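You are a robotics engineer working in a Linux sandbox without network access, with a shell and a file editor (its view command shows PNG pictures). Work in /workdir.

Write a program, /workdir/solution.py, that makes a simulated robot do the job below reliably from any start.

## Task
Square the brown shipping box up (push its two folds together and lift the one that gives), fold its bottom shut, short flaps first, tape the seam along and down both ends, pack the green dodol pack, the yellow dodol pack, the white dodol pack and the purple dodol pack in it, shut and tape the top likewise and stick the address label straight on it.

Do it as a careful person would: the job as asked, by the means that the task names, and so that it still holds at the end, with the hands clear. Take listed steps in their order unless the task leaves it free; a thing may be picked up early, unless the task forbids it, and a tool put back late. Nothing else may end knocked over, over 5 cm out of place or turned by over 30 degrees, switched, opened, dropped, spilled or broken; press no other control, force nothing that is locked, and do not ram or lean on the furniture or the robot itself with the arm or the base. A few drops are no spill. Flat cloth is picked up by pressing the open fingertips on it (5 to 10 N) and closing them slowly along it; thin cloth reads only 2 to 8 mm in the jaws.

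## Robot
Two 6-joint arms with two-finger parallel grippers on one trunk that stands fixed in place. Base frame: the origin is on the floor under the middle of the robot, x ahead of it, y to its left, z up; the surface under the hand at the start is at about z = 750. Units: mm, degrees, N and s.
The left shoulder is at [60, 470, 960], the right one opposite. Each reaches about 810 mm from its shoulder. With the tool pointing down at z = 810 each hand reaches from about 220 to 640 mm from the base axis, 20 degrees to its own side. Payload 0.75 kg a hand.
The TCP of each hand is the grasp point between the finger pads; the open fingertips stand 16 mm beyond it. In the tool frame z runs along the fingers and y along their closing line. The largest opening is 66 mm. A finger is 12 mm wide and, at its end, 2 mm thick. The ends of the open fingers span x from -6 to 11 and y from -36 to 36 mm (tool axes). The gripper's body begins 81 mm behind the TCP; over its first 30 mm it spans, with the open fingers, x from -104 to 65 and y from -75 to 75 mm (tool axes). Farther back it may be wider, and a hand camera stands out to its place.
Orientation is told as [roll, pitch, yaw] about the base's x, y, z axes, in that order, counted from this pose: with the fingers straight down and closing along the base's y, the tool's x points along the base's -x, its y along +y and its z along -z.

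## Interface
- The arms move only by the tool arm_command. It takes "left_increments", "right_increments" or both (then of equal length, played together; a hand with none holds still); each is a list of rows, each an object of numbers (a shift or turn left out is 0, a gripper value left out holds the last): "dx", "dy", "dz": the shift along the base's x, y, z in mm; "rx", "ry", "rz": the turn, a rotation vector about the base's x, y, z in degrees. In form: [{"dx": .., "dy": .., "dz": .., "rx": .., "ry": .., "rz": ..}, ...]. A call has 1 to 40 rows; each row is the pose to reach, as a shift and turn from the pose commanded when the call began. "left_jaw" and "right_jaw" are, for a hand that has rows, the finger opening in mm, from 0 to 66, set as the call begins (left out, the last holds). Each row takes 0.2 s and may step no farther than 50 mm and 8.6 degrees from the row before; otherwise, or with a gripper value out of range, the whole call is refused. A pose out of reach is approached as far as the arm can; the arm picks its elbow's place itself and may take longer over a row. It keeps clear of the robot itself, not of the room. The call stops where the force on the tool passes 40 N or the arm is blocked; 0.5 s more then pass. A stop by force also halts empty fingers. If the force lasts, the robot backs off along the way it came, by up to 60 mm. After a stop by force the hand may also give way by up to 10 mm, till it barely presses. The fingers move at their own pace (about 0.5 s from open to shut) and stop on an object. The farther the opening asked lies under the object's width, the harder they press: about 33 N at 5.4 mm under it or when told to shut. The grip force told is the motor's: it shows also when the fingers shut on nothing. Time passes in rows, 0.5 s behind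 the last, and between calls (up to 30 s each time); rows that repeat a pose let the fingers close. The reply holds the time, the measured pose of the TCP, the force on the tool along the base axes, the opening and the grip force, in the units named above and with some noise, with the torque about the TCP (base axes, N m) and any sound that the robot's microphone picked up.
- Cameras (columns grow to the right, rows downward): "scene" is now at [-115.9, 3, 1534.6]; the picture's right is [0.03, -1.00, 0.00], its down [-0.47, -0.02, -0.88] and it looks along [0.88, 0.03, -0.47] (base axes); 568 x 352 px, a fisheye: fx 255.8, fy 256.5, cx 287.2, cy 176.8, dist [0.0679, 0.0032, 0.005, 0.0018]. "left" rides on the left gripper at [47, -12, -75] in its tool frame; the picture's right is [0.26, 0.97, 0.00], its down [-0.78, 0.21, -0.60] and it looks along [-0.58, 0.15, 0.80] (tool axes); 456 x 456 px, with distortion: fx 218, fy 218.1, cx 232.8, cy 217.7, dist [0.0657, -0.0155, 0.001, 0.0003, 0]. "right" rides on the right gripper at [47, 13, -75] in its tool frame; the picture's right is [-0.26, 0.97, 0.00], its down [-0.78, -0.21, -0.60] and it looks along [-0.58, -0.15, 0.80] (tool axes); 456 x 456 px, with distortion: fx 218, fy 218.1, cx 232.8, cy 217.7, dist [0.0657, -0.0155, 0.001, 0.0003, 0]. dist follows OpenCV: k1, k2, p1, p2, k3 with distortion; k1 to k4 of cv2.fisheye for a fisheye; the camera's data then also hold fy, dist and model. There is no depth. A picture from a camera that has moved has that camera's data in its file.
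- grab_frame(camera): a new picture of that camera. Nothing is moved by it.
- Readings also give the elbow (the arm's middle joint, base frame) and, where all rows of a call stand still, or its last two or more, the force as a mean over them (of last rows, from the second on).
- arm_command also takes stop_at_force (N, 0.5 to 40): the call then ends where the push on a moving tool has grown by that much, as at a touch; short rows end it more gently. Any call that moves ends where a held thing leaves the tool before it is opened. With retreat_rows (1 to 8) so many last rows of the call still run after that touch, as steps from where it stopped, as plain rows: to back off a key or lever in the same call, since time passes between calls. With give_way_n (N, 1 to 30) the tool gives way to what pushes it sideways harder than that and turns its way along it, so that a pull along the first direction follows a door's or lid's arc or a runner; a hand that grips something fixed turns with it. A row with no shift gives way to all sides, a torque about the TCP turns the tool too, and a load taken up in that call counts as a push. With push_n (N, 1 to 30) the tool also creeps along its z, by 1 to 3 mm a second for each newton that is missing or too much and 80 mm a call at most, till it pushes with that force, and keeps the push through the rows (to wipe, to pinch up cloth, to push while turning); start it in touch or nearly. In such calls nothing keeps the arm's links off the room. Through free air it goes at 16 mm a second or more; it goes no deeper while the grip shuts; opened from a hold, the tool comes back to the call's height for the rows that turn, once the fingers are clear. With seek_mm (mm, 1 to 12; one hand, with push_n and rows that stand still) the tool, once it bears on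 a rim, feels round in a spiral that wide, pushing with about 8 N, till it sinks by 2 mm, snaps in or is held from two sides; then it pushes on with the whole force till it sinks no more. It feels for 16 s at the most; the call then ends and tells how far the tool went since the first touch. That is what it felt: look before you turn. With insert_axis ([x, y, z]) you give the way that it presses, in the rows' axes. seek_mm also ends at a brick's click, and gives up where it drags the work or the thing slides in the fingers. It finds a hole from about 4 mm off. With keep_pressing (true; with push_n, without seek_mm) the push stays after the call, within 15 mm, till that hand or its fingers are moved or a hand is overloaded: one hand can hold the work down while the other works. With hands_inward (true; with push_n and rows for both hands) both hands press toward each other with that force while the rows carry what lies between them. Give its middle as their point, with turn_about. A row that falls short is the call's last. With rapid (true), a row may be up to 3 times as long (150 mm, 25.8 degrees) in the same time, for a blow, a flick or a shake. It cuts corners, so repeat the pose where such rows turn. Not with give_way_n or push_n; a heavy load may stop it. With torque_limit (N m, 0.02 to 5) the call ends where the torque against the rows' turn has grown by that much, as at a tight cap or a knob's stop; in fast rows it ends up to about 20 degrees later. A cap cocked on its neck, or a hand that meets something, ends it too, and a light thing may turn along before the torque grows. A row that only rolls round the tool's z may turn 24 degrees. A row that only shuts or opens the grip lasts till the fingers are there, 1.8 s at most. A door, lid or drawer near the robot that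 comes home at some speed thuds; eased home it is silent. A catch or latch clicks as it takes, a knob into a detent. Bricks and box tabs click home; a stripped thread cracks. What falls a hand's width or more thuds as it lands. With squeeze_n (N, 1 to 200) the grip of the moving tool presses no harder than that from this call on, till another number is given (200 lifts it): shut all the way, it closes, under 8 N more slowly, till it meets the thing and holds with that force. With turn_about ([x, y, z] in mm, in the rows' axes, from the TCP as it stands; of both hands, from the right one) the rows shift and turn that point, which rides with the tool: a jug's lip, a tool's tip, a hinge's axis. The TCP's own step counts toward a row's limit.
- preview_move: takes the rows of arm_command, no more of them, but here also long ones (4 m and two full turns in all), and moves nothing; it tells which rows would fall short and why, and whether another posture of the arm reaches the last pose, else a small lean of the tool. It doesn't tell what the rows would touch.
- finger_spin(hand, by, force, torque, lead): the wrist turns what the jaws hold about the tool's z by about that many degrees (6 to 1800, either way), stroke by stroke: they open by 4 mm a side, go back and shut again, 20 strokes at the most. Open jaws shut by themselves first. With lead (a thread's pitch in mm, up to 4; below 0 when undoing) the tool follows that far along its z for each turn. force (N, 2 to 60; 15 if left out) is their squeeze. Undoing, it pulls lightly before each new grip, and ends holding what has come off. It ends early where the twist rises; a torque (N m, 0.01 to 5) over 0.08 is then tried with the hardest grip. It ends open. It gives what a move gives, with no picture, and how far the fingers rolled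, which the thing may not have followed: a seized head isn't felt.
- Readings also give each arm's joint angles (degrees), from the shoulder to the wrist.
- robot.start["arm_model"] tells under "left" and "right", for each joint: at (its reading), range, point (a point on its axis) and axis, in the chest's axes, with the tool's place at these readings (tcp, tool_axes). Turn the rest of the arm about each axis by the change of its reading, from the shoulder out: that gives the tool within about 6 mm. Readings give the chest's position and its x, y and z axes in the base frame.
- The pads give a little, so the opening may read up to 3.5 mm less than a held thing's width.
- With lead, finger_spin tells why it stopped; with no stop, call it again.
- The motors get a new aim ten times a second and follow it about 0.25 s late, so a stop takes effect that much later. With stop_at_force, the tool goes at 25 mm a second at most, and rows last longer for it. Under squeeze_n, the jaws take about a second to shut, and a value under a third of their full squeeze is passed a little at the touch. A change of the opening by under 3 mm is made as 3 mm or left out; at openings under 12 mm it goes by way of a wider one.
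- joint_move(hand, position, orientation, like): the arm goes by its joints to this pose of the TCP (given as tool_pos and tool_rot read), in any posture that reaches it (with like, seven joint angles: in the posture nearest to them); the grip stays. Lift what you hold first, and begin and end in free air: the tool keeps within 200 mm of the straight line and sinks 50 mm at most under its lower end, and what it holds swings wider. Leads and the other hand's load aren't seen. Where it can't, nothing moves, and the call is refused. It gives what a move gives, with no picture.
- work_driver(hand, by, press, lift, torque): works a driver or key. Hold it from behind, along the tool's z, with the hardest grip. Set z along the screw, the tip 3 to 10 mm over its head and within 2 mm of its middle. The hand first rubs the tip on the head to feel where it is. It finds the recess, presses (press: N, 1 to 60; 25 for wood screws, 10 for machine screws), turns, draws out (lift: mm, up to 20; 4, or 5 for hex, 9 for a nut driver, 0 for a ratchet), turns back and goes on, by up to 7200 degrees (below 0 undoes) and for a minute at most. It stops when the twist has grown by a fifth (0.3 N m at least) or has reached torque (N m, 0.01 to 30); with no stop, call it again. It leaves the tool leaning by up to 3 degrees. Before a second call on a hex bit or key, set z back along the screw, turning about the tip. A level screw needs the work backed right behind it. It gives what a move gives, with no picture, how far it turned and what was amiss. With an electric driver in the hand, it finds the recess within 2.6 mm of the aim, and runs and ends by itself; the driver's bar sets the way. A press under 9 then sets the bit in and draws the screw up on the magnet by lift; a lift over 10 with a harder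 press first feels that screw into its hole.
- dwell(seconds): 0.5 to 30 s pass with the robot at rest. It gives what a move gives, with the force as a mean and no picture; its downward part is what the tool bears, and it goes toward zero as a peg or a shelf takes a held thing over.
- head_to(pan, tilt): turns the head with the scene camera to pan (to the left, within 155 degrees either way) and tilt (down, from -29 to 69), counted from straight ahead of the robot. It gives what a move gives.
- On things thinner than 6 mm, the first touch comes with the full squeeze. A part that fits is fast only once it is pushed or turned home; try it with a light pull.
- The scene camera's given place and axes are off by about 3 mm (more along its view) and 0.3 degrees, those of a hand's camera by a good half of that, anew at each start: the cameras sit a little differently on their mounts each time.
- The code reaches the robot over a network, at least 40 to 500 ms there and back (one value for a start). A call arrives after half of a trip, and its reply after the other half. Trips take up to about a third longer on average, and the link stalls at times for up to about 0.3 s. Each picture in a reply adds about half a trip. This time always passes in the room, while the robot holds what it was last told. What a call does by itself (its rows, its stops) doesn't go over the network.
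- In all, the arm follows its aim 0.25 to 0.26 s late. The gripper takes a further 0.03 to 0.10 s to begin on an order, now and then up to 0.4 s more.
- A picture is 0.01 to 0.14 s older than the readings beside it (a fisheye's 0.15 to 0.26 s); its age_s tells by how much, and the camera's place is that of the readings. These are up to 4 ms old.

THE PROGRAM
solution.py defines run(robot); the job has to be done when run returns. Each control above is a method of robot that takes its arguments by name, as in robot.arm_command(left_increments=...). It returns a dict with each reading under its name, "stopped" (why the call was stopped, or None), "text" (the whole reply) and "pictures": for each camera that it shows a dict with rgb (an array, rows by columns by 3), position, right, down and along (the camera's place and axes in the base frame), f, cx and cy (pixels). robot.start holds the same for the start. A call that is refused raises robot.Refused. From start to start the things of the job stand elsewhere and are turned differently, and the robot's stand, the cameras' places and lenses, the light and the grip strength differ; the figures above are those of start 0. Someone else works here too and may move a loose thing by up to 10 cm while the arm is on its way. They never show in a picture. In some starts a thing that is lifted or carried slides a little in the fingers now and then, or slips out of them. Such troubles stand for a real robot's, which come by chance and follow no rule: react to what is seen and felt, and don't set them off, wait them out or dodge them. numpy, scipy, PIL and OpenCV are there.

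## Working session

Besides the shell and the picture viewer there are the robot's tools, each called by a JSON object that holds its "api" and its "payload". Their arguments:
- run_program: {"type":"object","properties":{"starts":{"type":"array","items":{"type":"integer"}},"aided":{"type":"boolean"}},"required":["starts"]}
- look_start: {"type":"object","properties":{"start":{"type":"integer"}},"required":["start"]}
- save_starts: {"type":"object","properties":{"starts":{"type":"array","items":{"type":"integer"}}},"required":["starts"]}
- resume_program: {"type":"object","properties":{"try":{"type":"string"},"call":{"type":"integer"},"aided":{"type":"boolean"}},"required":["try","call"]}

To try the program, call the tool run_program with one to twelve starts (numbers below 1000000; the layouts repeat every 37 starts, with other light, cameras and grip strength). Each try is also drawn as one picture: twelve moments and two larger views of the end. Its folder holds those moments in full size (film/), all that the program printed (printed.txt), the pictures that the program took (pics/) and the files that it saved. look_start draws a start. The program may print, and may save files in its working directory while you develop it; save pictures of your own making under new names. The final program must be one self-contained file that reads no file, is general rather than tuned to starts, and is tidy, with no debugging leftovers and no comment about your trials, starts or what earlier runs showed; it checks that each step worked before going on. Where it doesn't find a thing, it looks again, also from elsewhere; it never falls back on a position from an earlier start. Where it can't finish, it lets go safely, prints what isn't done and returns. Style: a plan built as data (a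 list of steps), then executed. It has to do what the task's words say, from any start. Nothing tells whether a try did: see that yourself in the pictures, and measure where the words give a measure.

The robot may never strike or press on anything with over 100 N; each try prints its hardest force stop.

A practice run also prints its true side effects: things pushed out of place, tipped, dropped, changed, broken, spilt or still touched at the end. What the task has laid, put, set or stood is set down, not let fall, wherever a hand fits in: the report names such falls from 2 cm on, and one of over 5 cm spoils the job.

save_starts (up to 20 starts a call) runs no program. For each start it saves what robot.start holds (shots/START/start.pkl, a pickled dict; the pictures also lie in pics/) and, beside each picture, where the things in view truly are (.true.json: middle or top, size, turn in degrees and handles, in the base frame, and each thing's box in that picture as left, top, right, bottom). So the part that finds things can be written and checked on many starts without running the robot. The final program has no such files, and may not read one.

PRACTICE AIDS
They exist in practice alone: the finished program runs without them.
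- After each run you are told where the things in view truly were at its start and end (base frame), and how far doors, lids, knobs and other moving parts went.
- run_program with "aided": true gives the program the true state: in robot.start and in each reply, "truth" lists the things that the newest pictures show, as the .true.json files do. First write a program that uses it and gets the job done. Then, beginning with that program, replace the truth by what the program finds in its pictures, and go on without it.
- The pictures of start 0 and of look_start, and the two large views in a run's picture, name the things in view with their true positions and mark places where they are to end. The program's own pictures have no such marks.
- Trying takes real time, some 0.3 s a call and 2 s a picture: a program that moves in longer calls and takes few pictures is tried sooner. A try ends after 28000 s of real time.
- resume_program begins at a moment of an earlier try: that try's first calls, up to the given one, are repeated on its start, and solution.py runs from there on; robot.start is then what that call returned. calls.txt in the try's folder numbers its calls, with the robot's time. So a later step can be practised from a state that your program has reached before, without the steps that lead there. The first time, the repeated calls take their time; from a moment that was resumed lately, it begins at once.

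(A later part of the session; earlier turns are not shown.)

{"api": "run_program", "payload": {"starts": [95,98,99,100,101,102,103,105,106,107,108,109]}}

```text
start 95: the program ran to its end; ended at 1590 s after 538 calls; force stops 2, the hardest at 40 N; side effects: none; picture: runs/123_start95/film.png
truly, at the start (base frame, mm): brown shipping box middle [436.0, 28.0, 752.0], turned -81.0 degrees; green dodol pack middle [316.0, 300.0, 768.0], turned 13.0 degrees; brown shipping box inside top [394.0, 22.0, 833.0], turned -81.0 degrees; yellow dodol pack middle [302.0, 164.0, 768.0], turned 3.0 degrees; white dodol pack middle [447.0, 279.0, 768.0], turned -177.0 degrees; purple dodol pack middle [429.0, 208.0, 768.0], turned -8.0 degrees; address label middle [587.0, 253.0, 825.0], turned -110.0 degrees; brown shipping box left bottom flap middle [348.0, 45.0, 758.0], turned to 0.0 degrees (shut 90.0, open 0.0); brown shipping box front bottom flap middle [348.0, 15.0, 752.0], turned to 0.0 degrees (shut 90.0, open 0.0); brown shipping box left wall middle [432.0, 58.0, 758.0], turned to 2.0 degrees (shut 90.0, open 0.0); brown shipping box back bottom flap middle [372.0, -143.0, 761.0], turned to 0.0 degrees (shut 90.0, open 0.0); brown shipping box back wall middle [460.0, -130.0, 761.0], turned to 178.0 degrees (shut 90.0, open 0.0); brown shipping box left top flap middle [516.0, 71.0, 758.0], turned to 0.0 degrees (shut 90.0, open 0.0); brown shipping box front top flap middle [524.0, 41.0, 752.0], turned to 0.0 degrees (shut 90.0, open 0.0); brown shipping box back top flap middle [548.0, -117.0, 761.0], turned to 0.0 degrees (shut 90.0, open 0.0); label feeder middle [623.0, 240.0, 787.0], turned -110.0 degrees
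truly, at the end (base frame, mm): brown shipping box middle [412.0, 29.0, 800.0], turned -26.0 degrees; address label middle [393.0, -14.0, 850.0], turned -115.0 degrees; dodol bar middle [388.0, -672.0, 769.0], turned -87.0 degrees; dodol bar middle [322.0, -672.0, 769.0], turned -90.0 degrees; small plastic board middle [355.0, -672.0, 754.0], turned -90.0 degrees; red tape gun middle [483.0, -377.0, 779.0], turned 22.0 degrees
truly, parts that move: brown shipping box left bottom flap turns from 90 (shut) to 0 (open) degrees: 0 at the start, 0 to 146.3 on the way, 89.7 at the end; brown shipping box front bottom flap turns from 90 (shut) to 0 (open) degrees: 0 at the start, -2.3 to 90.3 on the way, 90 at the end; brown shipping box left wall turns from 90 (shut) to 0 (open) degrees: 2 at the start, 2 to 135 on the way, 87.9 at the end; brown shipping box back bottom flap turns from 90 (shut) to 0 (open) degrees: 0 at the start, -2 to 90.3 on the way, 90 at the end; brown shipping box back wall turns from 90 (shut) to 0 (open) degrees: 178 at the start, 45 to 178 on the way, 92.1 at the end; brown shipping box left top flap turns from 90 (shut) to 0 (open) degrees: 0 at the start, 0 to 99.5 on the way, 89.9 at the end; brown shipping box front top flap turns from 90 (shut) to 0 (open) degrees: 0 at the start, -33.7 to 90.6 on the way, 90.2 at the end; brown shipping box back top flap turns from 90 (shut) to 0 (open) degrees: 0 at the start, -36.5 to 90.3 on the way, 90.2 at the end
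Trying to square the box up: a move was stopped: stopped in row 8 (left hand): the force on the tool passed its limit at 40 N (the readings are from after the stop); the commanded pose is now the measured one.
Trying to square the box up: a move was stopped: stopped in row 7 (left hand): the force on the tool passed its limit at 40 N (the readings are from after the stop); the commanded pose is now the measured one.
The box is packed, taped and labelled.

start 98: the program ran to its end; ended at 1516 s after 503 calls; force stops 0; side effects: none; picture: runs/123_start98/film.png
truly, at the start (base frame, mm): green dodol pack middle [362.0, 138.0, 768.0], turned -24.0 degrees; brown shipping box inside top [491.0, -153.0, 833.0], turned -118.0 degrees; yellow dodol pack middle [360.0, 10.0, 768.0], turned 2.0 degrees; white dodol pack middle [501.0, 146.0, 768.0], turned 48.0 degrees; purple dodol pack middle [501.0, 28.0, 768.0], turned -145.0 degrees; address label middle [662.0, 116.0, 825.0], turned -83.0 degrees; brown shipping box back bottom flap middle [374.0, -272.0, 761.0], turned to 0.0 degrees (shut 90.0, open 0.0); brown shipping box front bottom flap middle [450.0, -131.0, 752.0], turned to 0.0 degrees (shut 90.0, open 0.0); brown shipping box left bottom flap middle [468.0, -106.0, 758.0], turned to 0.0 degrees (shut 90.0, open 0.0); brown shipping box back wall middle [452.0, -314.0, 761.0], turned to 178.0 degrees (shut 90.0, open 0.0); brown shipping box left wall middle [543.0, -147.0, 758.0], turned to 2.0 degrees (shut 90.0, open 0.0); brown shipping box back top flap middle [531.0, -356.0, 761.0], turned to 0.0 degrees (shut 90.0, open 0.0); brown shipping box left top flap middle [617.0, -187.0, 758.0], turned to 0.0 degrees (shut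 90.0, open 0.0); brown shipping box front top flap middle [607.0, -215.0, 752.0], turned to 0.0 degrees (shut 90.0, open 0.0); label feeder middle [700.0, 120.0, 787.0], turned -83.0 degrees
truly, at the end (base frame, mm): brown shipping box middle [419.0, 31.0, 800.0], turned -26.0 degrees; address label middle [399.0, -9.0, 850.0], turned -116.0 degrees; red tape gun middle [512.0, -574.0, 779.0], turned 27.0 degrees
truly, parts that move: brown shipping box back bottom flap turns from 90 (shut) to 0 (open) degrees: 0 at the start, -2 to 90.3 on the way, 90 at the end; brown shipping box front bottom flap turns from 90 (shut) to 0 (open) degrees: 0 at the start, -2.3 to 90.3 on the way, 90 at the end; brown shipping box left bottom flap turns from 90 (shut) to 0 (open) degrees: 0 at the start, 0 to 145.2 on the way, 89.7 at the end; brown shipping box back wall turns from 90 (shut) to 0 (open) degrees: 178 at the start, 45 to 178 on the way, 91.8 at the end; brown shipping box left wall turns from 90 (shut) to 0 (open) degrees: 2 at the start, 2 to 135 on the way, 88.2 at the end; brown shipping box back top flap turns from 90 (shut) to 0 (open) degrees: 0 at the start, -34.8 to 90.3 on the way, 90.2 at the end; brown shipping box left top flap turns from 90 (shut) to 0 (open) degrees: 0 at the start, 0 to 99.7 on the way, 90 at the end; brown shipping box front top flap turns from 90 (shut) to 0 (open) degrees: 0 at the start, -32.4 to 90.6 on the way, 90.3 at the end
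The box is packed, taped and labelled.

start 99: the program ran to its end; ended at 1531 s after 513 calls; force stops 0; side effects: none; picture: runs/123_start99/film.png
truly, at the start (base frame, mm): brown shipping box middle [385.0, -179.0, 752.0], turned -81.0 degrees; green dodol pack middle [383.0, 103.0, 768.0], turned -10.0 degrees; brown shipping box inside top [343.0, -186.0, 833.0], turned -81.0 degrees; yellow dodol pack middle [394.0, 25.0, 768.0], turned -3.0 degrees; white dodol pack middle [496.0, 133.0, 768.0], turned 28.0 degrees; purple dodol pack middle [510.0, 23.0, 768.0], turned 18.0 degrees; address label middle [639.0, 90.0, 825.0], turned -104.0 degrees; brown shipping box left bottom flap middle [296.0, -163.0, 758.0], turned to 0.0 degrees (shut 90.0, open 0.0); brown shipping box front bottom flap middle [297.0, -194.0, 752.0], turned to 0.0 degrees (shut 90.0, open 0.0); brown shipping box left wall middle [380.0, -149.0, 758.0], turned to 2.0 degrees (shut 90.0, open 0.0); brown shipping box left top flap middle [464.0, -136.0, 758.0], turned to 0.0 degrees (shut 90.0, open 0.0); brown shipping box front top flap middle [473.0, -165.0, 752.0], turned to 0.0 degrees (shut 90.0, open 0.0); brown shipping box back bottom flap middle [323.0, -351.0, 761.0], turned to 0.0 degrees (shut 90.0, open 0.0); brown shipping box back wall middle [411.0, -337.0, 761.0], turned to 178.0 degrees (shut 90.0, open 0.0); brown shipping box back top flap middle [499.0, -323.0, 761.0], turned to 0.0 degrees (shut 90.0, open 0.0)
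truly, at the end (base frame, mm): brown shipping box middle [411.0, 35.0, 800.0], turned -24.0 degrees; address label middle [393.0, -8.0, 850.0], turned -113.0 degrees
truly, parts that move: brown shipping box left bottom flap turns from 90 (shut) to 0 (open) degrees: 0 at the start, 0 to 147 on the way, 89.7 at the end; brown shipping box front bottom flap turns from 90 (shut) to 0 (open) degrees: 0 at the start, -2.2 to 90.3 on the way, 90 at the end; brown shipping box left wall turns from 90 (shut) to 0 (open) degrees: 2 at the start, 2 to 135 on the way, 87.6 at the end; brown shipping box left top flap turns from 90 (shut) to 0 (open) degrees: 0 at the start, 0 to 99.8 on the way, 90 at the end; brown shipping box front top flap turns from 90 (shut) to 0 (open) degrees: 0 at the start, -32.6 to 90.5 on the way, 90.3 at the end; brown shipping box back bottom flap turns from 90 (shut) to 0 (open) degrees: 0 at the start, -2 to 90.3 on the way, 90 at the end; brown shipping box back wall turns from 90 (shut) to 0 (open) degrees: 178 at the start, 45 to 178 on the way, 92.4 at the end; brown shipping box back top flap turns from 90 (shut) to 0 (open) degrees: 0 at the start, -35.1 to 90.3 on the way, 90.2 at the end
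Trying to put the packs aside: a move was stopped: stopped in row 18 (left hand): the held thing left the tool; the commanded pose is now the measured one.
The box is packed, taped and labelled.

start 100: the program ran to its end; ended at 1638 s after 499 calls; force stops 0; side effects: none; picture: runs/123_start100/film.png
truly, at the start (base frame, mm): brown shipping box middle [440.0, -98.0, 752.0], turned -90.0 degrees; green dodol pack middle [346.0, 207.0, 768.0], turned -170.0 degrees; brown shipping box inside top [398.0, -98.0, 833.0], turned -90.0 degrees; yellow dodol pack middle [330.0, 98.0, 768.0], turned 0.0 degrees; white dodol pack middle [467.0, 196.0, 768.0], turned -100.0 degrees; purple dodol pack middle [448.0, 98.0, 768.0], turned 6.0 degrees; address label middle [563.0, 157.0, 825.0], turned -90.0 degrees; brown shipping box left bottom flap middle [355.0, -67.0, 758.0], turned to 0.0 degrees (shut 90.0, open 0.0); brown shipping box front bottom flap middle [351.0, -98.0, 752.0], turned to 0.0 degrees (shut 90.0, open 0.0); label feeder middle [601.0, 158.0, 787.0], turned -90.0 degrees; brown shipping box left wall middle [440.0, -67.0, 758.0], turned to 2.0 degrees (shut 90.0, open 0.0); brown shipping box back bottom flap middle [351.0, -257.0, 761.0], turned to 0.0 degrees (shut 90.0, open 0.0); brown shipping box left top flap middle [525.0, -67.0, 758.0], turned to 0.0 degrees (shut 90.0, open 0.0); brown shipping box back wall middle [440.0, -257.0, 761.0], turned to 178.0 degrees (shut 90.0, open 0.0); brown shipping box front top flap middle [529.0, -98.0, 752.0], turned to 0.0 degrees (shut 90.0, open 0.0)
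truly, at the end (base frame, mm): brown shipping box middle [407.0, 36.0, 800.0], turned -24.0 degrees; address label middle [391.0, -7.0, 850.0], turned -113.0 degrees; red tape gun middle [462.0, -502.0, 779.0], turned 11.0 degrees
truly, parts that move: brown shipping box left bottom flap turns from 90 (shut) to 0 (open) degrees: 0 at the start, 0 to 146.5 on the way, 89.7 at the end; brown shipping box front bottom flap turns from 90 (shut) to 0 (open) degrees: 0 at the start, -2.3 to 90.3 on the way, 90 at the end; brown shipping box left wall turns from 90 (shut) to 0 (open) degrees: 2 at the start, 2 to 135 on the way, 87.6 at the end; brown shipping box back bottom flap turns from 90 (shut) to 0 (open) degrees: 0 at the start, -2.1 to 90.3 on the way, 90 at the end; brown shipping box left top flap turns from 90 (shut) to 0 (open) degrees: 0 at the start, 0 to 99 on the way, 90 at the end; brown shipping box back wall turns from 90 (shut) to 0 (open) degrees: 178 at the start, 45 to 178 on the way, 92.4 at the end; brown shipping box front top flap turns from 90 (shut) to 0 (open) degrees: 0 at the start, -32.1 to 90.5 on the way, 90.2 at the end; brown shipping box back top flap turns from 90 (shut) to 0 (open) degrees: 0 at the start, -34.8 to 90.3 on the way, 90.2 at the end
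The box is packed, taped and labelled.

start 101: the program ran to its end; ended at 1484 s after 505 calls; force stops 0; side effects: none; picture: runs/123_start101/film.png
truly, at the start (base frame, mm): green dodol pack middle [311.0, 158.0, 768.0], turned 111.0 degrees; brown shipping box inside top [469.0, -100.0, 833.0], turned -97.0 degrees; yellow dodol pack middle [311.0, 19.0, 768.0], turned 91.0 degrees; white dodol pack middle [522.0, 179.0, 768.0], turned -76.0 degrees; purple dodol pack middle [407.0, 101.0, 768.0], turned 106.0 degrees; address label middle [616.0, 136.0, 825.0], turned -86.0 degrees; brown shipping box left bottom flap middle [430.0, -65.0, 758.0], turned to 0.0 degrees (shut 90.0, open 0.0); brown shipping box front bottom flap middle [423.0, -94.0, 752.0], turned to 0.0 degrees (shut 90.0, open 0.0); brown shipping box back bottom flap middle [405.0, -253.0, 761.0], turned to 0.0 degrees (shut 90.0, open 0.0); brown shipping box left wall middle [515.0, -75.0, 758.0], turned to 2.0 degrees (shut 90.0, open 0.0); brown shipping box back wall middle [493.0, -263.0, 761.0], turned to 178.0 degrees (shut 90.0, open 0.0); brown shipping box left top flap middle [599.0, -84.0, 758.0], turned to 0.0 degrees (shut 90.0, open 0.0); brown shipping box front top flap middle [599.0, -115.0, 752.0], turned to 0.0 degrees (shut 90.0, open 0.0); brown shipping box back top flap middle [581.0, -274.0, 761.0], turned to 0.0 degrees (shut 90.0, open 0.0); label feeder middle [654.0, 139.0, 787.0], turned -86.0 degrees
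truly, at the end (base frame, mm): brown shipping box middle [424.0, 23.0, 800.0], turned -28.0 degrees; address label middle [405.0, -17.0, 850.0], turned -118.0 degrees; red tape gun middle [545.0, -527.0, 779.0], turned 31.0 degrees
truly, parts that move: brown shipping box left bottom flap turns from 90 (shut) to 0 (open) degrees: 0 at the start, 0 to 147 on the way, 89.7 at the end; brown shipping box front bottom flap turns from 90 (shut) to 0 (open) degrees: 0 at the start, -2.9 to 90.3 on the way, 90 at the end; brown shipping box back bottom flap turns from 90 (shut) to 0 (open) degrees: 0 at the start, -2 to 90.3 on the way, 90 at the end; brown shipping box left wall turns from 90 (shut) to 0 (open) degrees: 2 at the start, 2 to 135 on the way, 87.8 at the end; brown shipping box back wall turns from 90 (shut) to 0 (open) degrees: 178 at the start, 45 to 178 on the way, 92.2 at the end; brown shipping box left top flap turns from 90 (shut) to 0 (open) degrees: 0 at the start, 0 to 97.2 on the way, 90 at the end; brown shipping box front top flap turns from 90 (shut) to 0 (open) degrees: 0 at the start, -29.7 to 90.3 on the way, 90.3 at the end; brown shipping box back top flap turns from 90 (shut) to 0 (open) degrees: 0 at the start, -36.9 to 90.3 on the way, 90.2 at the end
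The box is packed, taped and labelled.

start 102: the program ran to its end; ended at 1460 s after 496 calls; force stops 0; side effects: none; picture: runs/123_start102/film.png
truly, at the start (base frame, mm): brown shipping box middle [518.0, -128.0, 752.0], turned -91.0 degrees; green dodol pack middle [353.0, 174.0, 768.0], turned -177.0 degrees; brown shipping box inside top [476.0, -128.0, 833.0], turned -91.0 degrees; yellow dodol pack middle [422.0, 90.0, 768.0], turned 150.0 degrees; white dodol pack middle [474.0, 210.0, 768.0], turned -112.0 degrees; purple dodol pack middle [524.0, 91.0, 768.0], turned -108.0 degrees; address label middle [676.0, 116.0, 825.0], turned -76.0 degrees; brown shipping box left bottom flap middle [434.0, -97.0, 758.0], turned to 0.0 degrees (shut 90.0, open 0.0); brown shipping box front bottom flap middle [430.0, -127.0, 752.0], turned to 0.0 degrees (shut 90.0, open 0.0); brown shipping box left wall middle [519.0, -98.0, 758.0], turned to 2.0 degrees (shut 90.0, open 0.0); brown shipping box back bottom flap middle [427.0, -287.0, 761.0], turned to 0.0 degrees (shut 90.0, open 0.0); label feeder middle [712.0, 125.0, 787.0], turned -76.0 degrees; brown shipping box back wall middle [516.0, -288.0, 761.0], turned to 178.0 degrees (shut 90.0, open 0.0); brown shipping box left top flap middle [604.0, -99.0, 758.0], turned to 0.0 degrees (shut 90.0, open 0.0)
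truly, at the end (base frame, mm): brown shipping box middle [422.0, 38.0, 800.0], turned -24.0 degrees; address label middle [406.0, -1.0, 851.0], turned -116.0 degrees; red tape gun middle [489.0, -494.0, 779.0], turned 18.0 degrees
truly, parts that move: brown shipping box left bottom flap turns from 90 (shut) to 0 (open) degrees: 0 at the start, 0 to 145.9 on the way, 89.7 at the end; brown shipping box front bottom flap turns from 90 (shut) to 0 (open) degrees: 0 at the start, -2.4 to 90.3 on the way, 90 at the end; brown shipping box left wall turns from 90 (shut) to 0 (open) degrees: 2 at the start, 2 to 135 on the way, 88 at the end; brown shipping box back bottom flap turns from 90 (shut) to 0 (open) degrees: 0 at the start, -2.1 to 90.3 on the way, 90 at the end; brown shipping box back wall turns from 90 (shut) to 0 (open) degrees: 178 at the start, 45 to 178 on the way, 92 at the end; brown shipping box left top flap turns from 90 (shut) to 0 (open) degrees: 0 at the start, 0 to 99.9 on the way, 90 at the end; brown shipping box front top flap turns from 90 (shut) to 0 (open) degrees: 0 at the start, -33.4 to 90.6 on the way, 90.3 at the end; brown shipping box back top flap turns from 90 (shut) to 0 (open) degrees: 0 at the start, -32.9 to 90.3 on the way, 90.2 at the end
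The box is packed, taped and labelled.

start 103: the program ran to its end; ended at 1495 s after 501 calls; force stops 0; side effects: none; picture: runs/123_start103/film.png
truly, at the start (base frame, mm): brown shipping box middle [490.0, -47.0, 752.0], turned -90.0 degrees; green dodol pack middle [380.0, 243.0, 768.0], turned -3.0 degrees; brown shipping box inside top [448.0, -47.0, 833.0], turned -90.0 degrees; yellow dodol pack middle [352.0, 141.0, 768.0], turned 110.0 degrees; white dodol pack middle [515.0, 196.0, 768.0], turned 37.0 degrees; purple dodol pack middle [565.0, 101.0, 768.0], turned -179.0 degrees; address label middle [613.0, 208.0, 825.0], turned -90.0 degrees; brown shipping box front bottom flap middle [401.0, -47.0, 752.0], turned to 0.0 degrees (shut 90.0, open 0.0); brown shipping box back bottom flap middle [401.0, -207.0, 761.0], turned to 0.0 degrees (shut 90.0, open 0.0); brown shipping box left bottom flap middle [405.0, -17.0, 758.0], turned to 0.0 degrees (shut 90.0, open 0.0); brown shipping box back wall middle [490.0, -207.0, 761.0], turned to 178.0 degrees (shut 90.0, open 0.0); brown shipping box left wall middle [490.0, -17.0, 758.0], turned to 2.0 degrees (shut 90.0, open 0.0); label feeder middle [651.0, 208.0, 787.0], turned -90.0 degrees; brown shipping box left top flap middle [575.0, -17.0, 758.0], turned to 0.0 degrees (shut 90.0, open 0.0); brown shipping box front top flap middle [579.0, -47.0, 752.0], turned to 0.0 degrees (shut 90.0, open 0.0); brown shipping box back top flap middle [579.0, -207.0, 761.0], turned to 0.0 degrees (shut 90.0, open 0.0)
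truly, at the end (base frame, mm): brown shipping box middle [417.0, 38.0, 800.0], turned -25.0 degrees; address label middle [399.0, -4.0, 850.0], turned -115.0 degrees; red tape gun middle [514.0, -451.0, 779.0], turned 11.0 degrees
truly, parts that move: brown shipping box front bottom flap turns from 90 (shut) to 0 (open) degrees: 0 at the start, -2.2 to 90.3 on the way, 90 at the end; brown shipping box back bottom flap turns from 90 (shut) to 0 (open) degrees: 0 at the start, -2 to 90.3 on the way, 90 at the end; brown shipping box left bottom flap turns from 90 (shut) to 0 (open) degrees: 0 at the start, 0 to 145.6 on the way, 89.7 at the end; brown shipping box back wall turns from 90 (shut) to 0 (open) degrees: 178 at the start, 45 to 178 on the way, 92.4 at the end; brown shipping box left wall turns from 90 (shut) to 0 (open) degrees: 2 at the start, 2 to 135 on the way, 87.6 at the end; brown shipping box left top flap turns from 90 (shut) to 0 (open) degrees: 0 at the start, 0 to 99.4 on the way, 90 at the end; brown shipping box front top flap turns from 90 (shut) to 0 (open) degrees: 0 at the start, -34.6 to 90.5 on the way, 90.2 at the end; brown shipping box back top flap turns from 90 (shut) to 0 (open) degrees: 0 at the start, -33.8 to 90.3 on the way, 90.2 at the end
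The box is packed, taped and labelled.

start 105: the program ran to its end; ended at 1690 s after 546 calls; force stops 1, the hardest at 49 N; side effects: none; picture: runs/123_start105/film.png
truly, at the start (base frame, mm): brown shipping box middle [534.0, -184.0, 752.0], turned -109.0 degrees; green dodol pack middle [361.0, 147.0, 768.0], turned -7.0 degrees; brown shipping box inside top [494.0, -170.0, 833.0], turned -109.0 degrees; yellow dodol pack middle [347.0, 41.0, 768.0], turned 72.0 degrees; white dodol pack middle [483.0, 145.0, 768.0], turned -10.0 degrees; purple dodol pack middle [465.0, 29.0, 768.0], turned 134.0 degrees; address label middle [639.0, 77.0, 825.0], turned -125.0 degrees; brown shipping box back bottom flap middle [397.0, -306.0, 761.0], turned to 0.0 degrees (shut 90.0, open 0.0); brown shipping box front bottom flap middle [450.0, -155.0, 752.0], turned to 0.0 degrees (shut 90.0, open 0.0); brown shipping box left bottom flap middle [464.0, -127.0, 758.0], turned to 0.0 degrees (shut 90.0, open 0.0); brown shipping box back wall middle [481.0, -335.0, 761.0], turned to 178.0 degrees (shut 90.0, open 0.0); brown shipping box left wall middle [544.0, -155.0, 758.0], turned to 2.0 degrees (shut 90.0, open 0.0); brown shipping box back top flap middle [565.0, -364.0, 761.0], turned to 0.0 degrees (shut 90.0, open 0.0); brown shipping box left top flap middle [624.0, -183.0, 758.0], turned to 0.0 degrees (shut 90.0, open 0.0); brown shipping box front top flap middle [618.0, -213.0, 752.0], turned to 0.0 degrees (shut 90.0, open 0.0); label feeder middle [671.0, 55.0, 787.0], turned -125.0 degrees
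truly, at the end (base frame, mm): brown shipping box middle [413.0, 38.0, 800.0], turned -25.0 degrees; address label middle [392.0, -4.0, 850.0], turned -115.0 degrees
truly, parts that move: brown shipping box back bottom flap turns from 90 (shut) to 0 (open) degrees: 0 at the start, -4.6 to 90.3 on the way, 90 at the end; brown shipping box front bottom flap turns from 90 (shut) to 0 (open) degrees: 0 at the start, -2.1 to 90.3 on the way, 90 at the end; brown shipping box left bottom flap turns from 90 (shut) to 0 (open) degrees: 0 at the start, -0.2 to 145.4 on the way, 89.7 at the end; brown shipping box back wall turns from 90 (shut) to 0 (open) degrees: 178 at the start, 45 to 178 on the way, 92.4 at the end; brown shipping box left wall turns from 90 (shut) to 0 (open) degrees: 2 at the start, 2 to 135 on the way, 87.6 at the end; brown shipping box back top flap turns from 90 (shut) to 0 (open) degrees: 0 at the start, -36.3 to 90.3 on the way, 90.2 at the end; brown shipping box left top flap turns from 90 (shut) to 0 (open) degrees: 0 at the start, 0 to 99.5 on the way, 90 at the end; brown shipping box front top flap turns from 90 (shut) to 0 (open) degrees: 0 at the start, -33.7 to 90.5 on the way, 90.3 at the end
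Trying to square the box up: a move was stopped: stopped in row 11 (right hand): the force on the tool passed its limit at 49 N (the readings are from after the stop); the commanded pose is now the measured one.
The box is packed, taped and labelled.

start 106: the program ran to its end; ended at 1690 s after 588 calls; force stops 0; side effects: none; picture: runs/123_start106/film.png
truly, at the start (base frame, mm): brown shipping box middle [448.0, -7.0, 752.0], turned -87.0 degrees; green dodol pack middle [330.0, 242.0, 768.0], turned -3.0 degrees; brown shipping box inside top [406.0, -9.0, 833.0], turned -87.0 degrees; yellow dodol pack middle [312.0, 155.0, 768.0], turned 156.0 degrees; white dodol pack middle [458.0, 264.0, 768.0], turned -138.0 degrees; purple dodol pack middle [448.0, 148.0, 768.0], turned 6.0 degrees; address label middle [563.0, 207.0, 825.0], turned -90.0 degrees; brown shipping box front bottom flap middle [359.0, -11.0, 752.0], turned to 0.0 degrees (shut 90.0, open 0.0); brown shipping box left bottom flap middle [362.0, 19.0, 758.0], turned to 0.0 degrees (shut 90.0, open 0.0); brown shipping box left wall middle [446.0, 23.0, 758.0], turned to 2.0 degrees (shut 90.0, open 0.0); brown shipping box back bottom flap middle [367.0, -171.0, 761.0], turned to 0.0 degrees (shut 90.0, open 0.0); brown shipping box back wall middle [456.0, -166.0, 761.0], turned to 178.0 degrees (shut 90.0, open 0.0); brown shipping box left top flap middle [531.0, 27.0, 758.0], turned to 0.0 degrees (shut 90.0, open 0.0); brown shipping box front top flap middle [537.0, -2.0, 752.0], turned to 0.0 degrees (shut 90.0, open 0.0); brown shipping box back top flap middle [544.0, -162.0, 761.0], turned to 0.0 degrees (shut 90.0, open 0.0); label feeder middle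 [601.0, 208.0, 787.0], turned -90.0 degrees
truly, at the end (base frame, mm): brown shipping box middle [413.0, 35.0, 800.0], turned -25.0 degrees; address label middle [392.0, -6.0, 850.0], turned -113.0 degrees; red tape gun middle [466.0, -448.0, 779.0], turned 14.0 degrees
truly, parts that move: brown shipping box front bottom flap turns from 90 (shut) to 0 (open) degrees: 0 at the start, -2.3 to 90.3 on the way, 90 at the end; brown shipping box left bottom flap turns from 90 (shut) to 0 (open) degrees: 0 at the start, 0 to 145.8 on the way, 89.7 at the end; brown shipping box left wall turns from 90 (shut) to 0 (open) degrees: 2 at the start, 2 to 135 on the way, 88.8 at the end; brown shipping box back bottom flap turns from 90 (shut) to 0 (open) degrees: 0 at the start, -2 to 90.3 on the way, 90 at the end; brown shipping box back wall turns from 90 (shut) to 0 (open) degrees: 178 at the start, 45 to 178 on the way, 91.2 at the end; brown shipping box left top flap turns from 90 (shut) to 0 (open) degrees: 0 at the start, 0 to 99.4 on the way, 90 at the end; brown shipping box front top flap turns from 90 (shut) to 0 (open) degrees: 0 at the start, -33.4 to 90.7 on the way, 90.3 at the end; brown shipping box back top flap turns from 90 (shut) to 0 (open) degrees: 0 at the start, -35.4 to 90.3 on the way, 90.2 at the end
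Trying to shut and tape the top: the tape was not heard to stick down both ends.
The box is packed, taped and labelled.

start 107: the program ran to its end; ended at 1605 s after 539 calls; force stops 0; side effects: none; picture: runs/123_start107/film.png
truly, at the start (base frame, mm): green dodol pack middle [310.0, 156.0, 768.0], turned 29.0 degrees; brown shipping box inside top [437.0, -100.0, 833.0], turned -111.0 degrees; yellow dodol pack middle [273.0, 23.0, 768.0], turned 105.0 degrees; white dodol pack middle [449.0, 206.0, 768.0], turned 4.0 degrees; purple dodol pack middle [458.0, 121.0, 768.0], turned 16.0 degrees; address label middle [599.0, 127.0, 825.0], turned -90.0 degrees; brown shipping box front bottom flap middle [394.0, -83.0, 752.0], turned to 0.0 degrees (shut 90.0, open 0.0); brown shipping box left bottom flap middle [408.0, -56.0, 758.0], turned to 0.0 degrees (shut 90.0, open 0.0); brown shipping box back bottom flap middle [336.0, -232.0, 761.0], turned to 0.0 degrees (shut 90.0, open 0.0); brown shipping box back wall middle [419.0, -264.0, 761.0], turned to 178.0 degrees (shut 90.0, open 0.0); brown shipping box left wall middle [488.0, -87.0, 758.0], turned to 2.0 degrees (shut 90.0, open 0.0); brown shipping box front top flap middle [560.0, -147.0, 752.0], turned to 0.0 degrees (shut 90.0, open 0.0); brown shipping box left top flap middle [567.0, -118.0, 758.0], turned to 0.0 degrees (shut 90.0, open 0.0); brown shipping box back top flap middle [502.0, -296.0, 761.0], turned to 0.0 degrees (shut 90.0, open 0.0); label feeder middle [637.0, 127.0, 787.0], turned -90.0 degrees; shipping box leaflet middle [794.0, -249.0, 883.0], turned -87.0 degrees
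truly, at the end (base frame, mm): brown shipping box middle [410.0, 34.0, 800.0], turned -25.0 degrees; address label middle [392.0, -8.0, 850.0], turned -114.0 degrees; red tape gun middle [505.0, -531.0, 779.0], turned 17.0 degrees
truly, parts that move: brown shipping box front bottom flap turns from 90 (shut) to 0 (open) degrees: 0 at the start, -2.3 to 90.3 on the way, 90 at the end; brown shipping box left bottom flap turns from 90 (shut) to 0 (open) degrees: 0 at the start, -0.1 to 148.2 on the way, 89.7 at the end; brown shipping box back bottom flap turns from 90 (shut) to 0 (open) degrees: 0 at the start, -5 to 90.3 on the way, 90 at the end; brown shipping box back wall turns from 90 (shut) to 0 (open) degrees: 178 at the start, 45 to 178 on the way, 91.5 at the end; brown shipping box left wall turns from 90 (shut) to 0 (open) degrees: 2 at the start, 2 to 135 on the way, 88.5 at the end; brown shipping box front top flap turns from 90 (shut) to 0 (open) degrees: 0 at the start, -33.3 to 90.4 on the way, 90.3 at the end; brown shipping box left top flap turns from 90 (shut) to 0 (open) degrees: 0 at the start, -0.7 to 99.6 on the way, 90 at the end; brown shipping box back top flap turns from 90 (shut) to 0 (open) degrees: 0 at the start, -35.2 to 90.3 on the way, 90.2 at the end
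Trying to shut and tape the bottom: a move was stopped: stopped in row 9 (right hand): the held thing left the tool; the commanded pose is now the measured one.
The box is packed, taped and labelled.

start 108: the program ran to its end; ended at 1643 s after 510 calls; force stops 0; side effects: none; picture: runs/123_start108/film.png
truly, at the start (base frame, mm): brown shipping box middle [427.0, -145.0, 752.0], turned -76.0 degrees; green dodol pack middle [325.0, 188.0, 768.0], turned 67.0 degrees; brown shipping box inside top [387.0, -155.0, 833.0], turned -76.0 degrees; yellow dodol pack middle [326.0, 76.0, 768.0], turned 53.0 degrees; white dodol pack middle [499.0, 177.0, 768.0], turned 2.0 degrees; purple dodol pack middle [457.0, 77.0, 768.0], turned 106.0 degrees; address label middle [619.0, 115.0, 825.0], turned -87.0 degrees; brown shipping box left bottom flap middle [338.0, -136.0, 758.0], turned to 0.0 degrees (shut 90.0, open 0.0); brown shipping box front bottom flap middle [341.0, -166.0, 752.0], turned to 0.0 degrees (shut 90.0, open 0.0); brown shipping box left wall middle [420.0, -115.0, 758.0], turned to 2.0 degrees (shut 90.0, open 0.0); brown shipping box left top flap middle [503.0, -95.0, 758.0], turned to 0.0 degrees (shut 90.0, open 0.0); brown shipping box front top flap middle [514.0, -124.0, 752.0], turned to 0.0 degrees (shut 90.0, open 0.0); brown shipping box back bottom flap middle [379.0, -321.0, 761.0], turned to 0.0 degrees (shut 90.0, open 0.0); brown shipping box back wall middle [465.0, -300.0, 761.0], turned to 178.0 degrees (shut 90.0, open 0.0); brown shipping box back top flap middle [552.0, -279.0, 761.0], turned to 0.0 degrees (shut 90.0, open 0.0); label feeder middle [657.0, 117.0, 787.0], turned -87.0 degrees
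truly, at the end (base frame, mm): brown shipping box middle [416.0, 29.0, 800.0], turned -26.0 degrees; address label middle [396.0, -12.0, 850.0], turned -115.0 degrees; red tape gun middle [487.0, -470.0, 779.0], turned 6.0 degrees
truly, parts that move: brown shipping box left bottom flap turns from 90 (shut) to 0 (open) degrees: 0 at the start, 0 to 146.4 on the way, 89.7 at the end; brown shipping box front bottom flap turns from 90 (shut) to 0 (open) degrees: 0 at the start, -2.4 to 90.3 on the way, 90 at the end; brown shipping box left wall turns from 90 (shut) to 0 (open) degrees: 2 at the start, 2 to 135 on the way, 88.1 at the end; brown shipping box left top flap turns from 90 (shut) to 0 (open) degrees: 0 at the start, 0 to 99.8 on the way, 90 at the end; brown shipping box front top flap turns from 90 (shut) to 0 (open) degrees: 0 at the start, -32.7 to 90.6 on the way, 90.3 at the end; brown shipping box back bottom flap turns from 90 (shut) to 0 (open) degrees: 0 at the start, -4.7 to 90.3 on the way, 90 at the end; brown shipping box back wall turns from 90 (shut) to 0 (open) degrees: 178 at the start, 45 to 178 on the way, 91.9 at the end; brown shipping box back top flap turns from 90 (shut) to 0 (open) degrees: 0 at the start, -37.4 to 90.3 on the way, 90.2 at the end
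The box is packed, taped and labelled.

start 109: the program ran to its end; ended at 1985 s after 666 calls; force stops 0; side effects: none; picture: runs/123_start109/film.png
truly, at the start (base frame, mm): brown shipping box middle [441.0, -54.0, 752.0], turned -81.0 degrees; green dodol pack middle [387.0, 252.0, 768.0], turned -12.0 degrees; brown shipping box inside top [399.0, -61.0, 833.0], turned -81.0 degrees; yellow dodol pack middle [352.0, 153.0, 768.0], turned 82.0 degrees; white dodol pack middle [552.0, 238.0, 768.0], turned 5.0 degrees; purple dodol pack middle [525.0, 136.0, 768.0], turned -114.0 degrees; address label middle [632.0, 127.0, 825.0], turned -110.0 degrees; brown shipping box left bottom flap middle [352.0, -38.0, 758.0], turned to 0.0 degrees (shut 90.0, open 0.0); brown shipping box front bottom flap middle [353.0, -68.0, 752.0], turned to 0.0 degrees (shut 90.0, open 0.0); brown shipping box left wall middle [436.0, -25.0, 758.0], turned to 2.0 degrees (shut 90.0, open 0.0); brown shipping box back bottom flap middle [378.0, -226.0, 761.0], turned to 0.0 degrees (shut 90.0, open 0.0); brown shipping box back wall middle [466.0, -212.0, 761.0], turned to 178.0 degrees (shut 90.0, open 0.0); brown shipping box left top flap middle [520.0, -11.0, 758.0], turned to 0.0 degrees (shut 90.0, open 0.0); brown shipping box front top flap middle [529.0, -41.0, 752.0], turned to 0.0 degrees (shut 90.0, open 0.0); brown shipping box back top flap middle [553.0, -199.0, 761.0], turned to 0.0 degrees (shut 90.0, open 0.0); label feeder middle [667.0, 114.0, 787.0], turned -110.0 degrees
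truly, at the end (base frame, mm): brown shipping box middle [415.0, 37.0, 800.0], turned -26.0 degrees; address label middle [395.0, -4.0, 850.0], turned -116.0 degrees; red tape gun middle [499.0, -481.0, 779.0], turned 14.0 degrees
truly, parts that move: brown shipping box left bottom flap turns from 90 (shut) to 0 (open) degrees: 0 at the start, 0 to 146 on the way, 89.7 at the end; brown shipping box front bottom flap turns from 90 (shut) to 0 (open) degrees: 0 at the start, -2.4 to 90.3 on the way, 90 at the end; brown shipping box left wall turns from 90 (shut) to 0 (open) degrees: 2 at the start, 2 to 135 on the way, 89 at the end; brown shipping box back bottom flap turns from 90 (shut) to 0 (open) degrees: 0 at the start, -2 to 90.3 on the way, 90 at the end; brown shipping box back wall turns from 90 (shut) to 0 (open) degrees: 178 at the start, 45 to 178 on the way, 91 at the end; brown shipping box left top flap turns from 90 (shut) to 0 (open) degrees: 0 at the start, 0 to 99.8 on the way, 90 at the end; brown shipping box front top flap turns from 90 (shut) to 0 (open) degrees: 0 at the start, -31.6 to 90.7 on the way, 90.3 at the end; brown shipping box back top flap turns from 90 (shut) to 0 (open) degrees: 0 at the start, -35.4 to 90.3 on the way, 90.2 at the end
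Trying to measure the arms' errors: the left hand did not get to its place.
Trying to put the packs aside: a move was stopped: stopped in row 5 (left hand): the held thing left the tool; the commanded pose is now the measured one.
Trying to shut and tape the bottom: the seam is not taped all along.
Trying to shut and tape the bottom: the seam is not taped all along.
The box is packed, taped and labelled.
```

```bash
cd /workdir && python3 ends.py 123 && cat ends.py far.py inside.py | head -70
```

```text
(400, 640, 3)
import glob, sys, cv2, numpy as np
run=sys.argv[1]
rows=[]
for d in sorted(glob.glob(f'/workdir/runs/{run}_start*'), key=lambda s:int(s.split('start')[-1])):
    f=sorted(glob.glob(d+'/film/*.png'))[-1]
    im=cv2.imread(f)
    h,w=im.shape[:2]
    c=im[int(h*0.2):int(h*0.72), int(w*0.3):int(w*0.8)]
    c=cv2.resize(c,(480,310),interpolation=cv2.INTER_CUBIC)
    cv2.putText(c,d.split('start')[-1],(5,20),0,0.7,(0,255,255),2)
    rows.append(c)
while len(rows)%3: rows.append(rows[0]*0)
cv2.imwrite('/workdir/v/ends.png',np.vstack([np.hstack(rows[i:i+3]) for i in range(0,len(rows),3)]))
print(im.shape)
import glob, sys, cv2, json, numpy as np
run=sys.argv[1]; only=sys.argv[2:]; cells=[]
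for d in sorted(glob.glob(f'/workdir/runs/{run}_start*'), key=lambda s:int(s.split('start')[-1])):
    s=d.split('start')[-1]; far=None; best=(0,None,None)
    for j in sorted(glob.glob(d+'/pics/*.json')):
        m=json.load(open(j)); name=j.split('/')[-1]; n=int(name.split('_')[0])
        if 'right' in name and m['along'][0]<-0.15 and n>420 and m['position'][0]>480 and m['position'][2]<1020: far=(n,j)
        if 'left' in name and n>340 and m['position'][0]>230:
            h=cv2.cvtColor(cv2.imread(j[:-4]+'png'),cv2.COLOR_BGR2HSV)
            purple=((h[...,0]>122)&(h[...,0]<150)&(h[...,1]>90)).sum(); green=((h[...,0]>40)&(h[...,0]<80)&(h[...,1]>90)).sum()
            if purple>1500 and green>200: best=(1,n,j)
    ims=[]
    for x in (far,best[1:] if best[0] else None):
        c=np.zeros((240,240,3),np.uint8) if not x else cv2.resize(cv2.imread(x[1][:-4]+'png'),(240,240),interpolation=cv2.INTER_AREA)
        cv2.putText(c,s+':%s'%(x and x[0]),(5,20),0,0.6,(0,255,255),2); ims.append(c)
    cells.append(np.hstack(ims))
while len(cells)%3: cells.append(cells[0]*0)
cv2.imwrite('/workdir/v/far.png',np.vstack([np.hstack(cells[i:i+3]) for i in range(0,len(cells),3)]))
import glob, sys, cv2, json, numpy as np
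run=sys.argv[1]; cells=[]
for d in sorted(glob.glob(f'/workdir/runs/{run}_start*'), key=lambda s:int(s.split('start')[-1])):
    s=d.split('start')[-1]; x=None
    for j in sorted(glob.glob(d+'/pics/*_left.json')):
        n=int(j.split('/')[-1].split('_')[0])
        if n>340:
            h=cv2.cvtColor(cv2.imread(j[:-4]+'png'),cv2.COLOR_BGR2HSV)
            if ((h[...,0]>122)&(h[...,0]<150)&(h[...,1]>90)).sum()>1000: x=(n,j)
    c=np.zeros((300,300,3),np.uint8) if not x else cv2.resize(cv2.imread(x[1][:-4]+'png'),(300,300),interpolation=cv2.INTER_AREA)
    cv2.putText(c,s+':%s'%(x and x[0]),(5,20),0,0.6,(0,255,255),2); cells.append(c)
while len(cells)%4: cells.append(cells[0]*0)
cv2.imwrite('/workdir/v/inside.png',np.vstack([np.hstack(cells[i:i+4]) for i in range(0,len(cells),4)]))
```

View /workdir/v/ends.png

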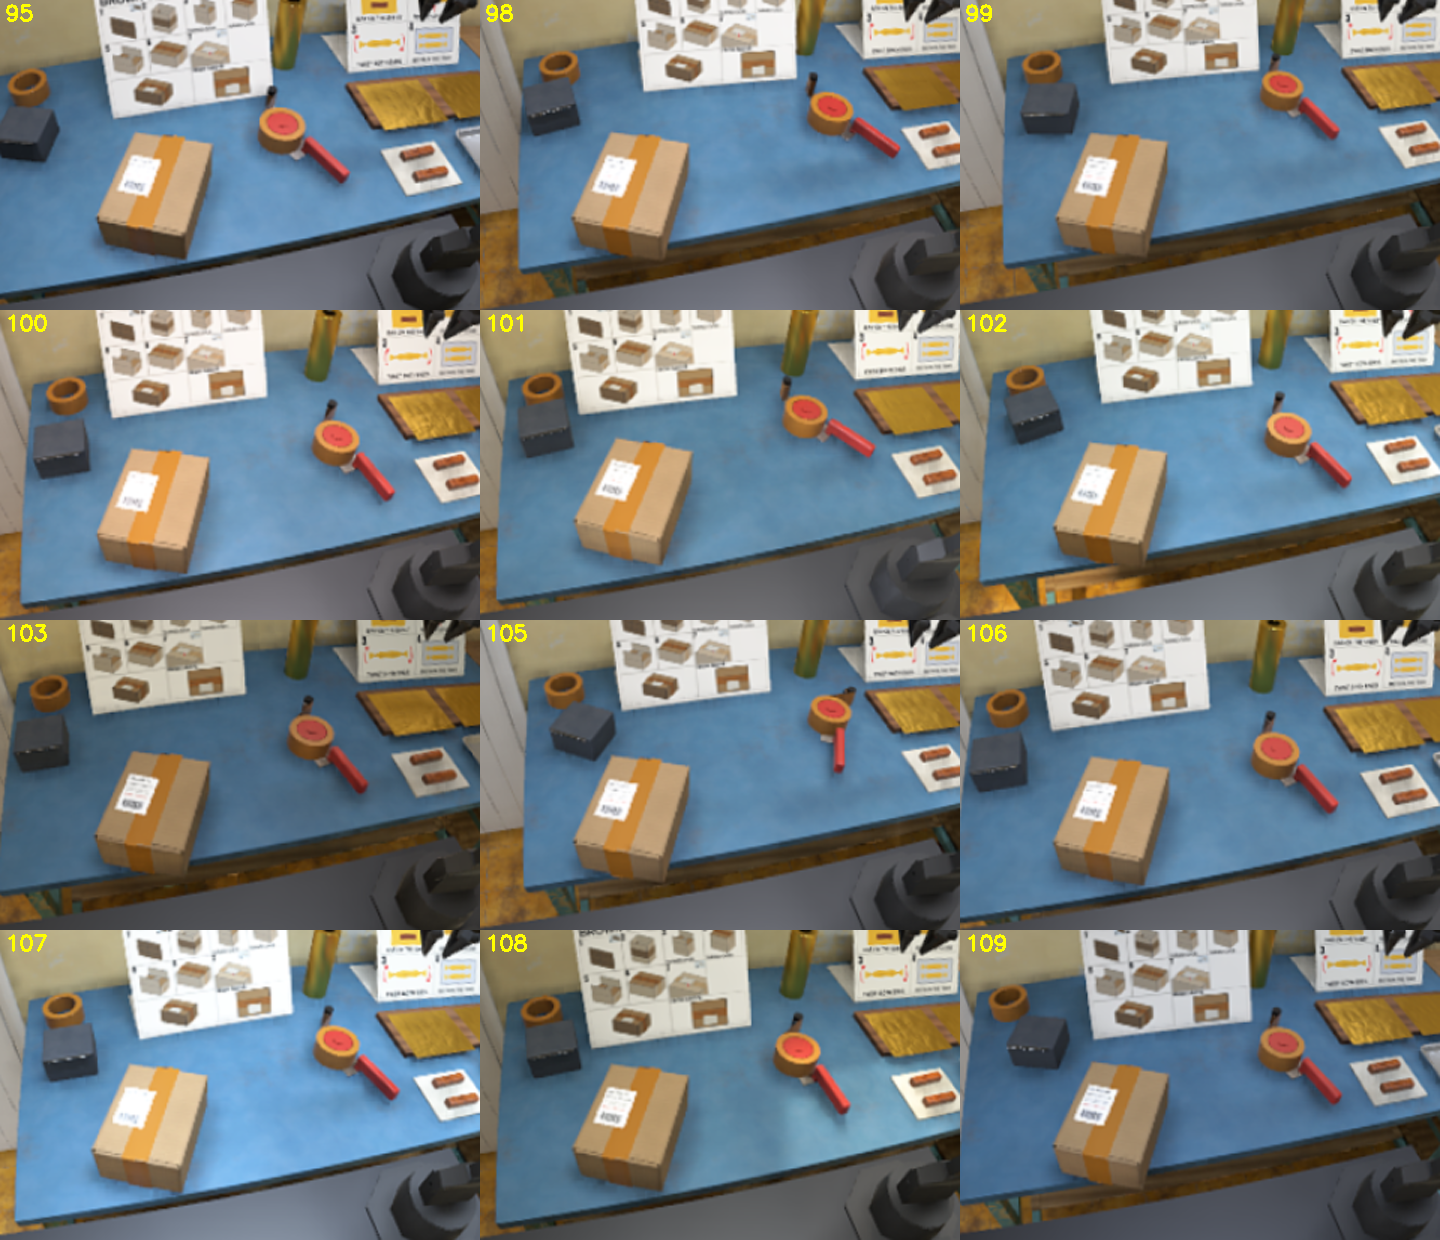

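```bash
cd /workdir && python3 far.py 123; python3 inside.py 123; ls runs/123_start109/pics | grep png | tr '\n' ' ' | cut -c700-2600
```

```text
8_right.png 209_scene.png 221_scene.png 225_right.png 226_scene.png 234_scene.png 239_left.png 240_right.png 241_scene.png 247_scene.png 251_right.png 252_scene.png 260_scene.png 265_left.png 266_right.png 267_scene.png 279_right.png 283_scene.png 286_scene.png 287_right.png 297_scene.png 298_right.png 302_scene.png 303_right.png 323_right.png 326_scene.png 329_scene.png 333_left.png 334_right.png 335_scene.png 346_right.png 351_scene.png 354_scene.png 355_right.png 365_scene.png 366_right.png 370_scene.png 371_right.png 390_right.png 394_scene.png 397_scene.png 401_left.png 402_right.png 403_scene.png 414_right.png 418_scene.png 421_scene.png 422_right.png 431_scene.png 432_right.png 436_scene.png 437_right.png 456_right.png 460_scene.png 462_right.png 468_left.png 469_right.png 470_scene.png 480_scene.png 484_right.png 485_scene.png 493_scene.png 498_left.png 499_right.png 500_scene.png 503_scene.png 512_scene.png 515_left.png 517_left.png 519_left.png 523_left.png 524_scene.png 530_left.png 532_left.png 534_left.png 536_left.png 540_left.png 541_scene.png 547_left.png 550_left.png 552_left.png 554_left.png 559_left.png 560_scene.png 566_left.png 568_left.png 570_left.png 572_left.png 577_left.png 578_scene.png 584_left.png 588_left.png 589_right.png 590_scene.png 598_left.png 599_scene.png 605_right.png 606_scene.png 616_right.png 620_scene.png 622_scene.png 623_right.png 633_scene.png 634_right.png 638_scene.png 639_right.png 658_right.png 661_scene.png 663_right.png 665_scene.png 669_left.png 674_left.png 675_scene.png 677_right.png 678_scene.png 679_scene.png 692_scene.png 694_right.png 696_right.png 697_scene.png 703_scene.png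 705_right.png 
```

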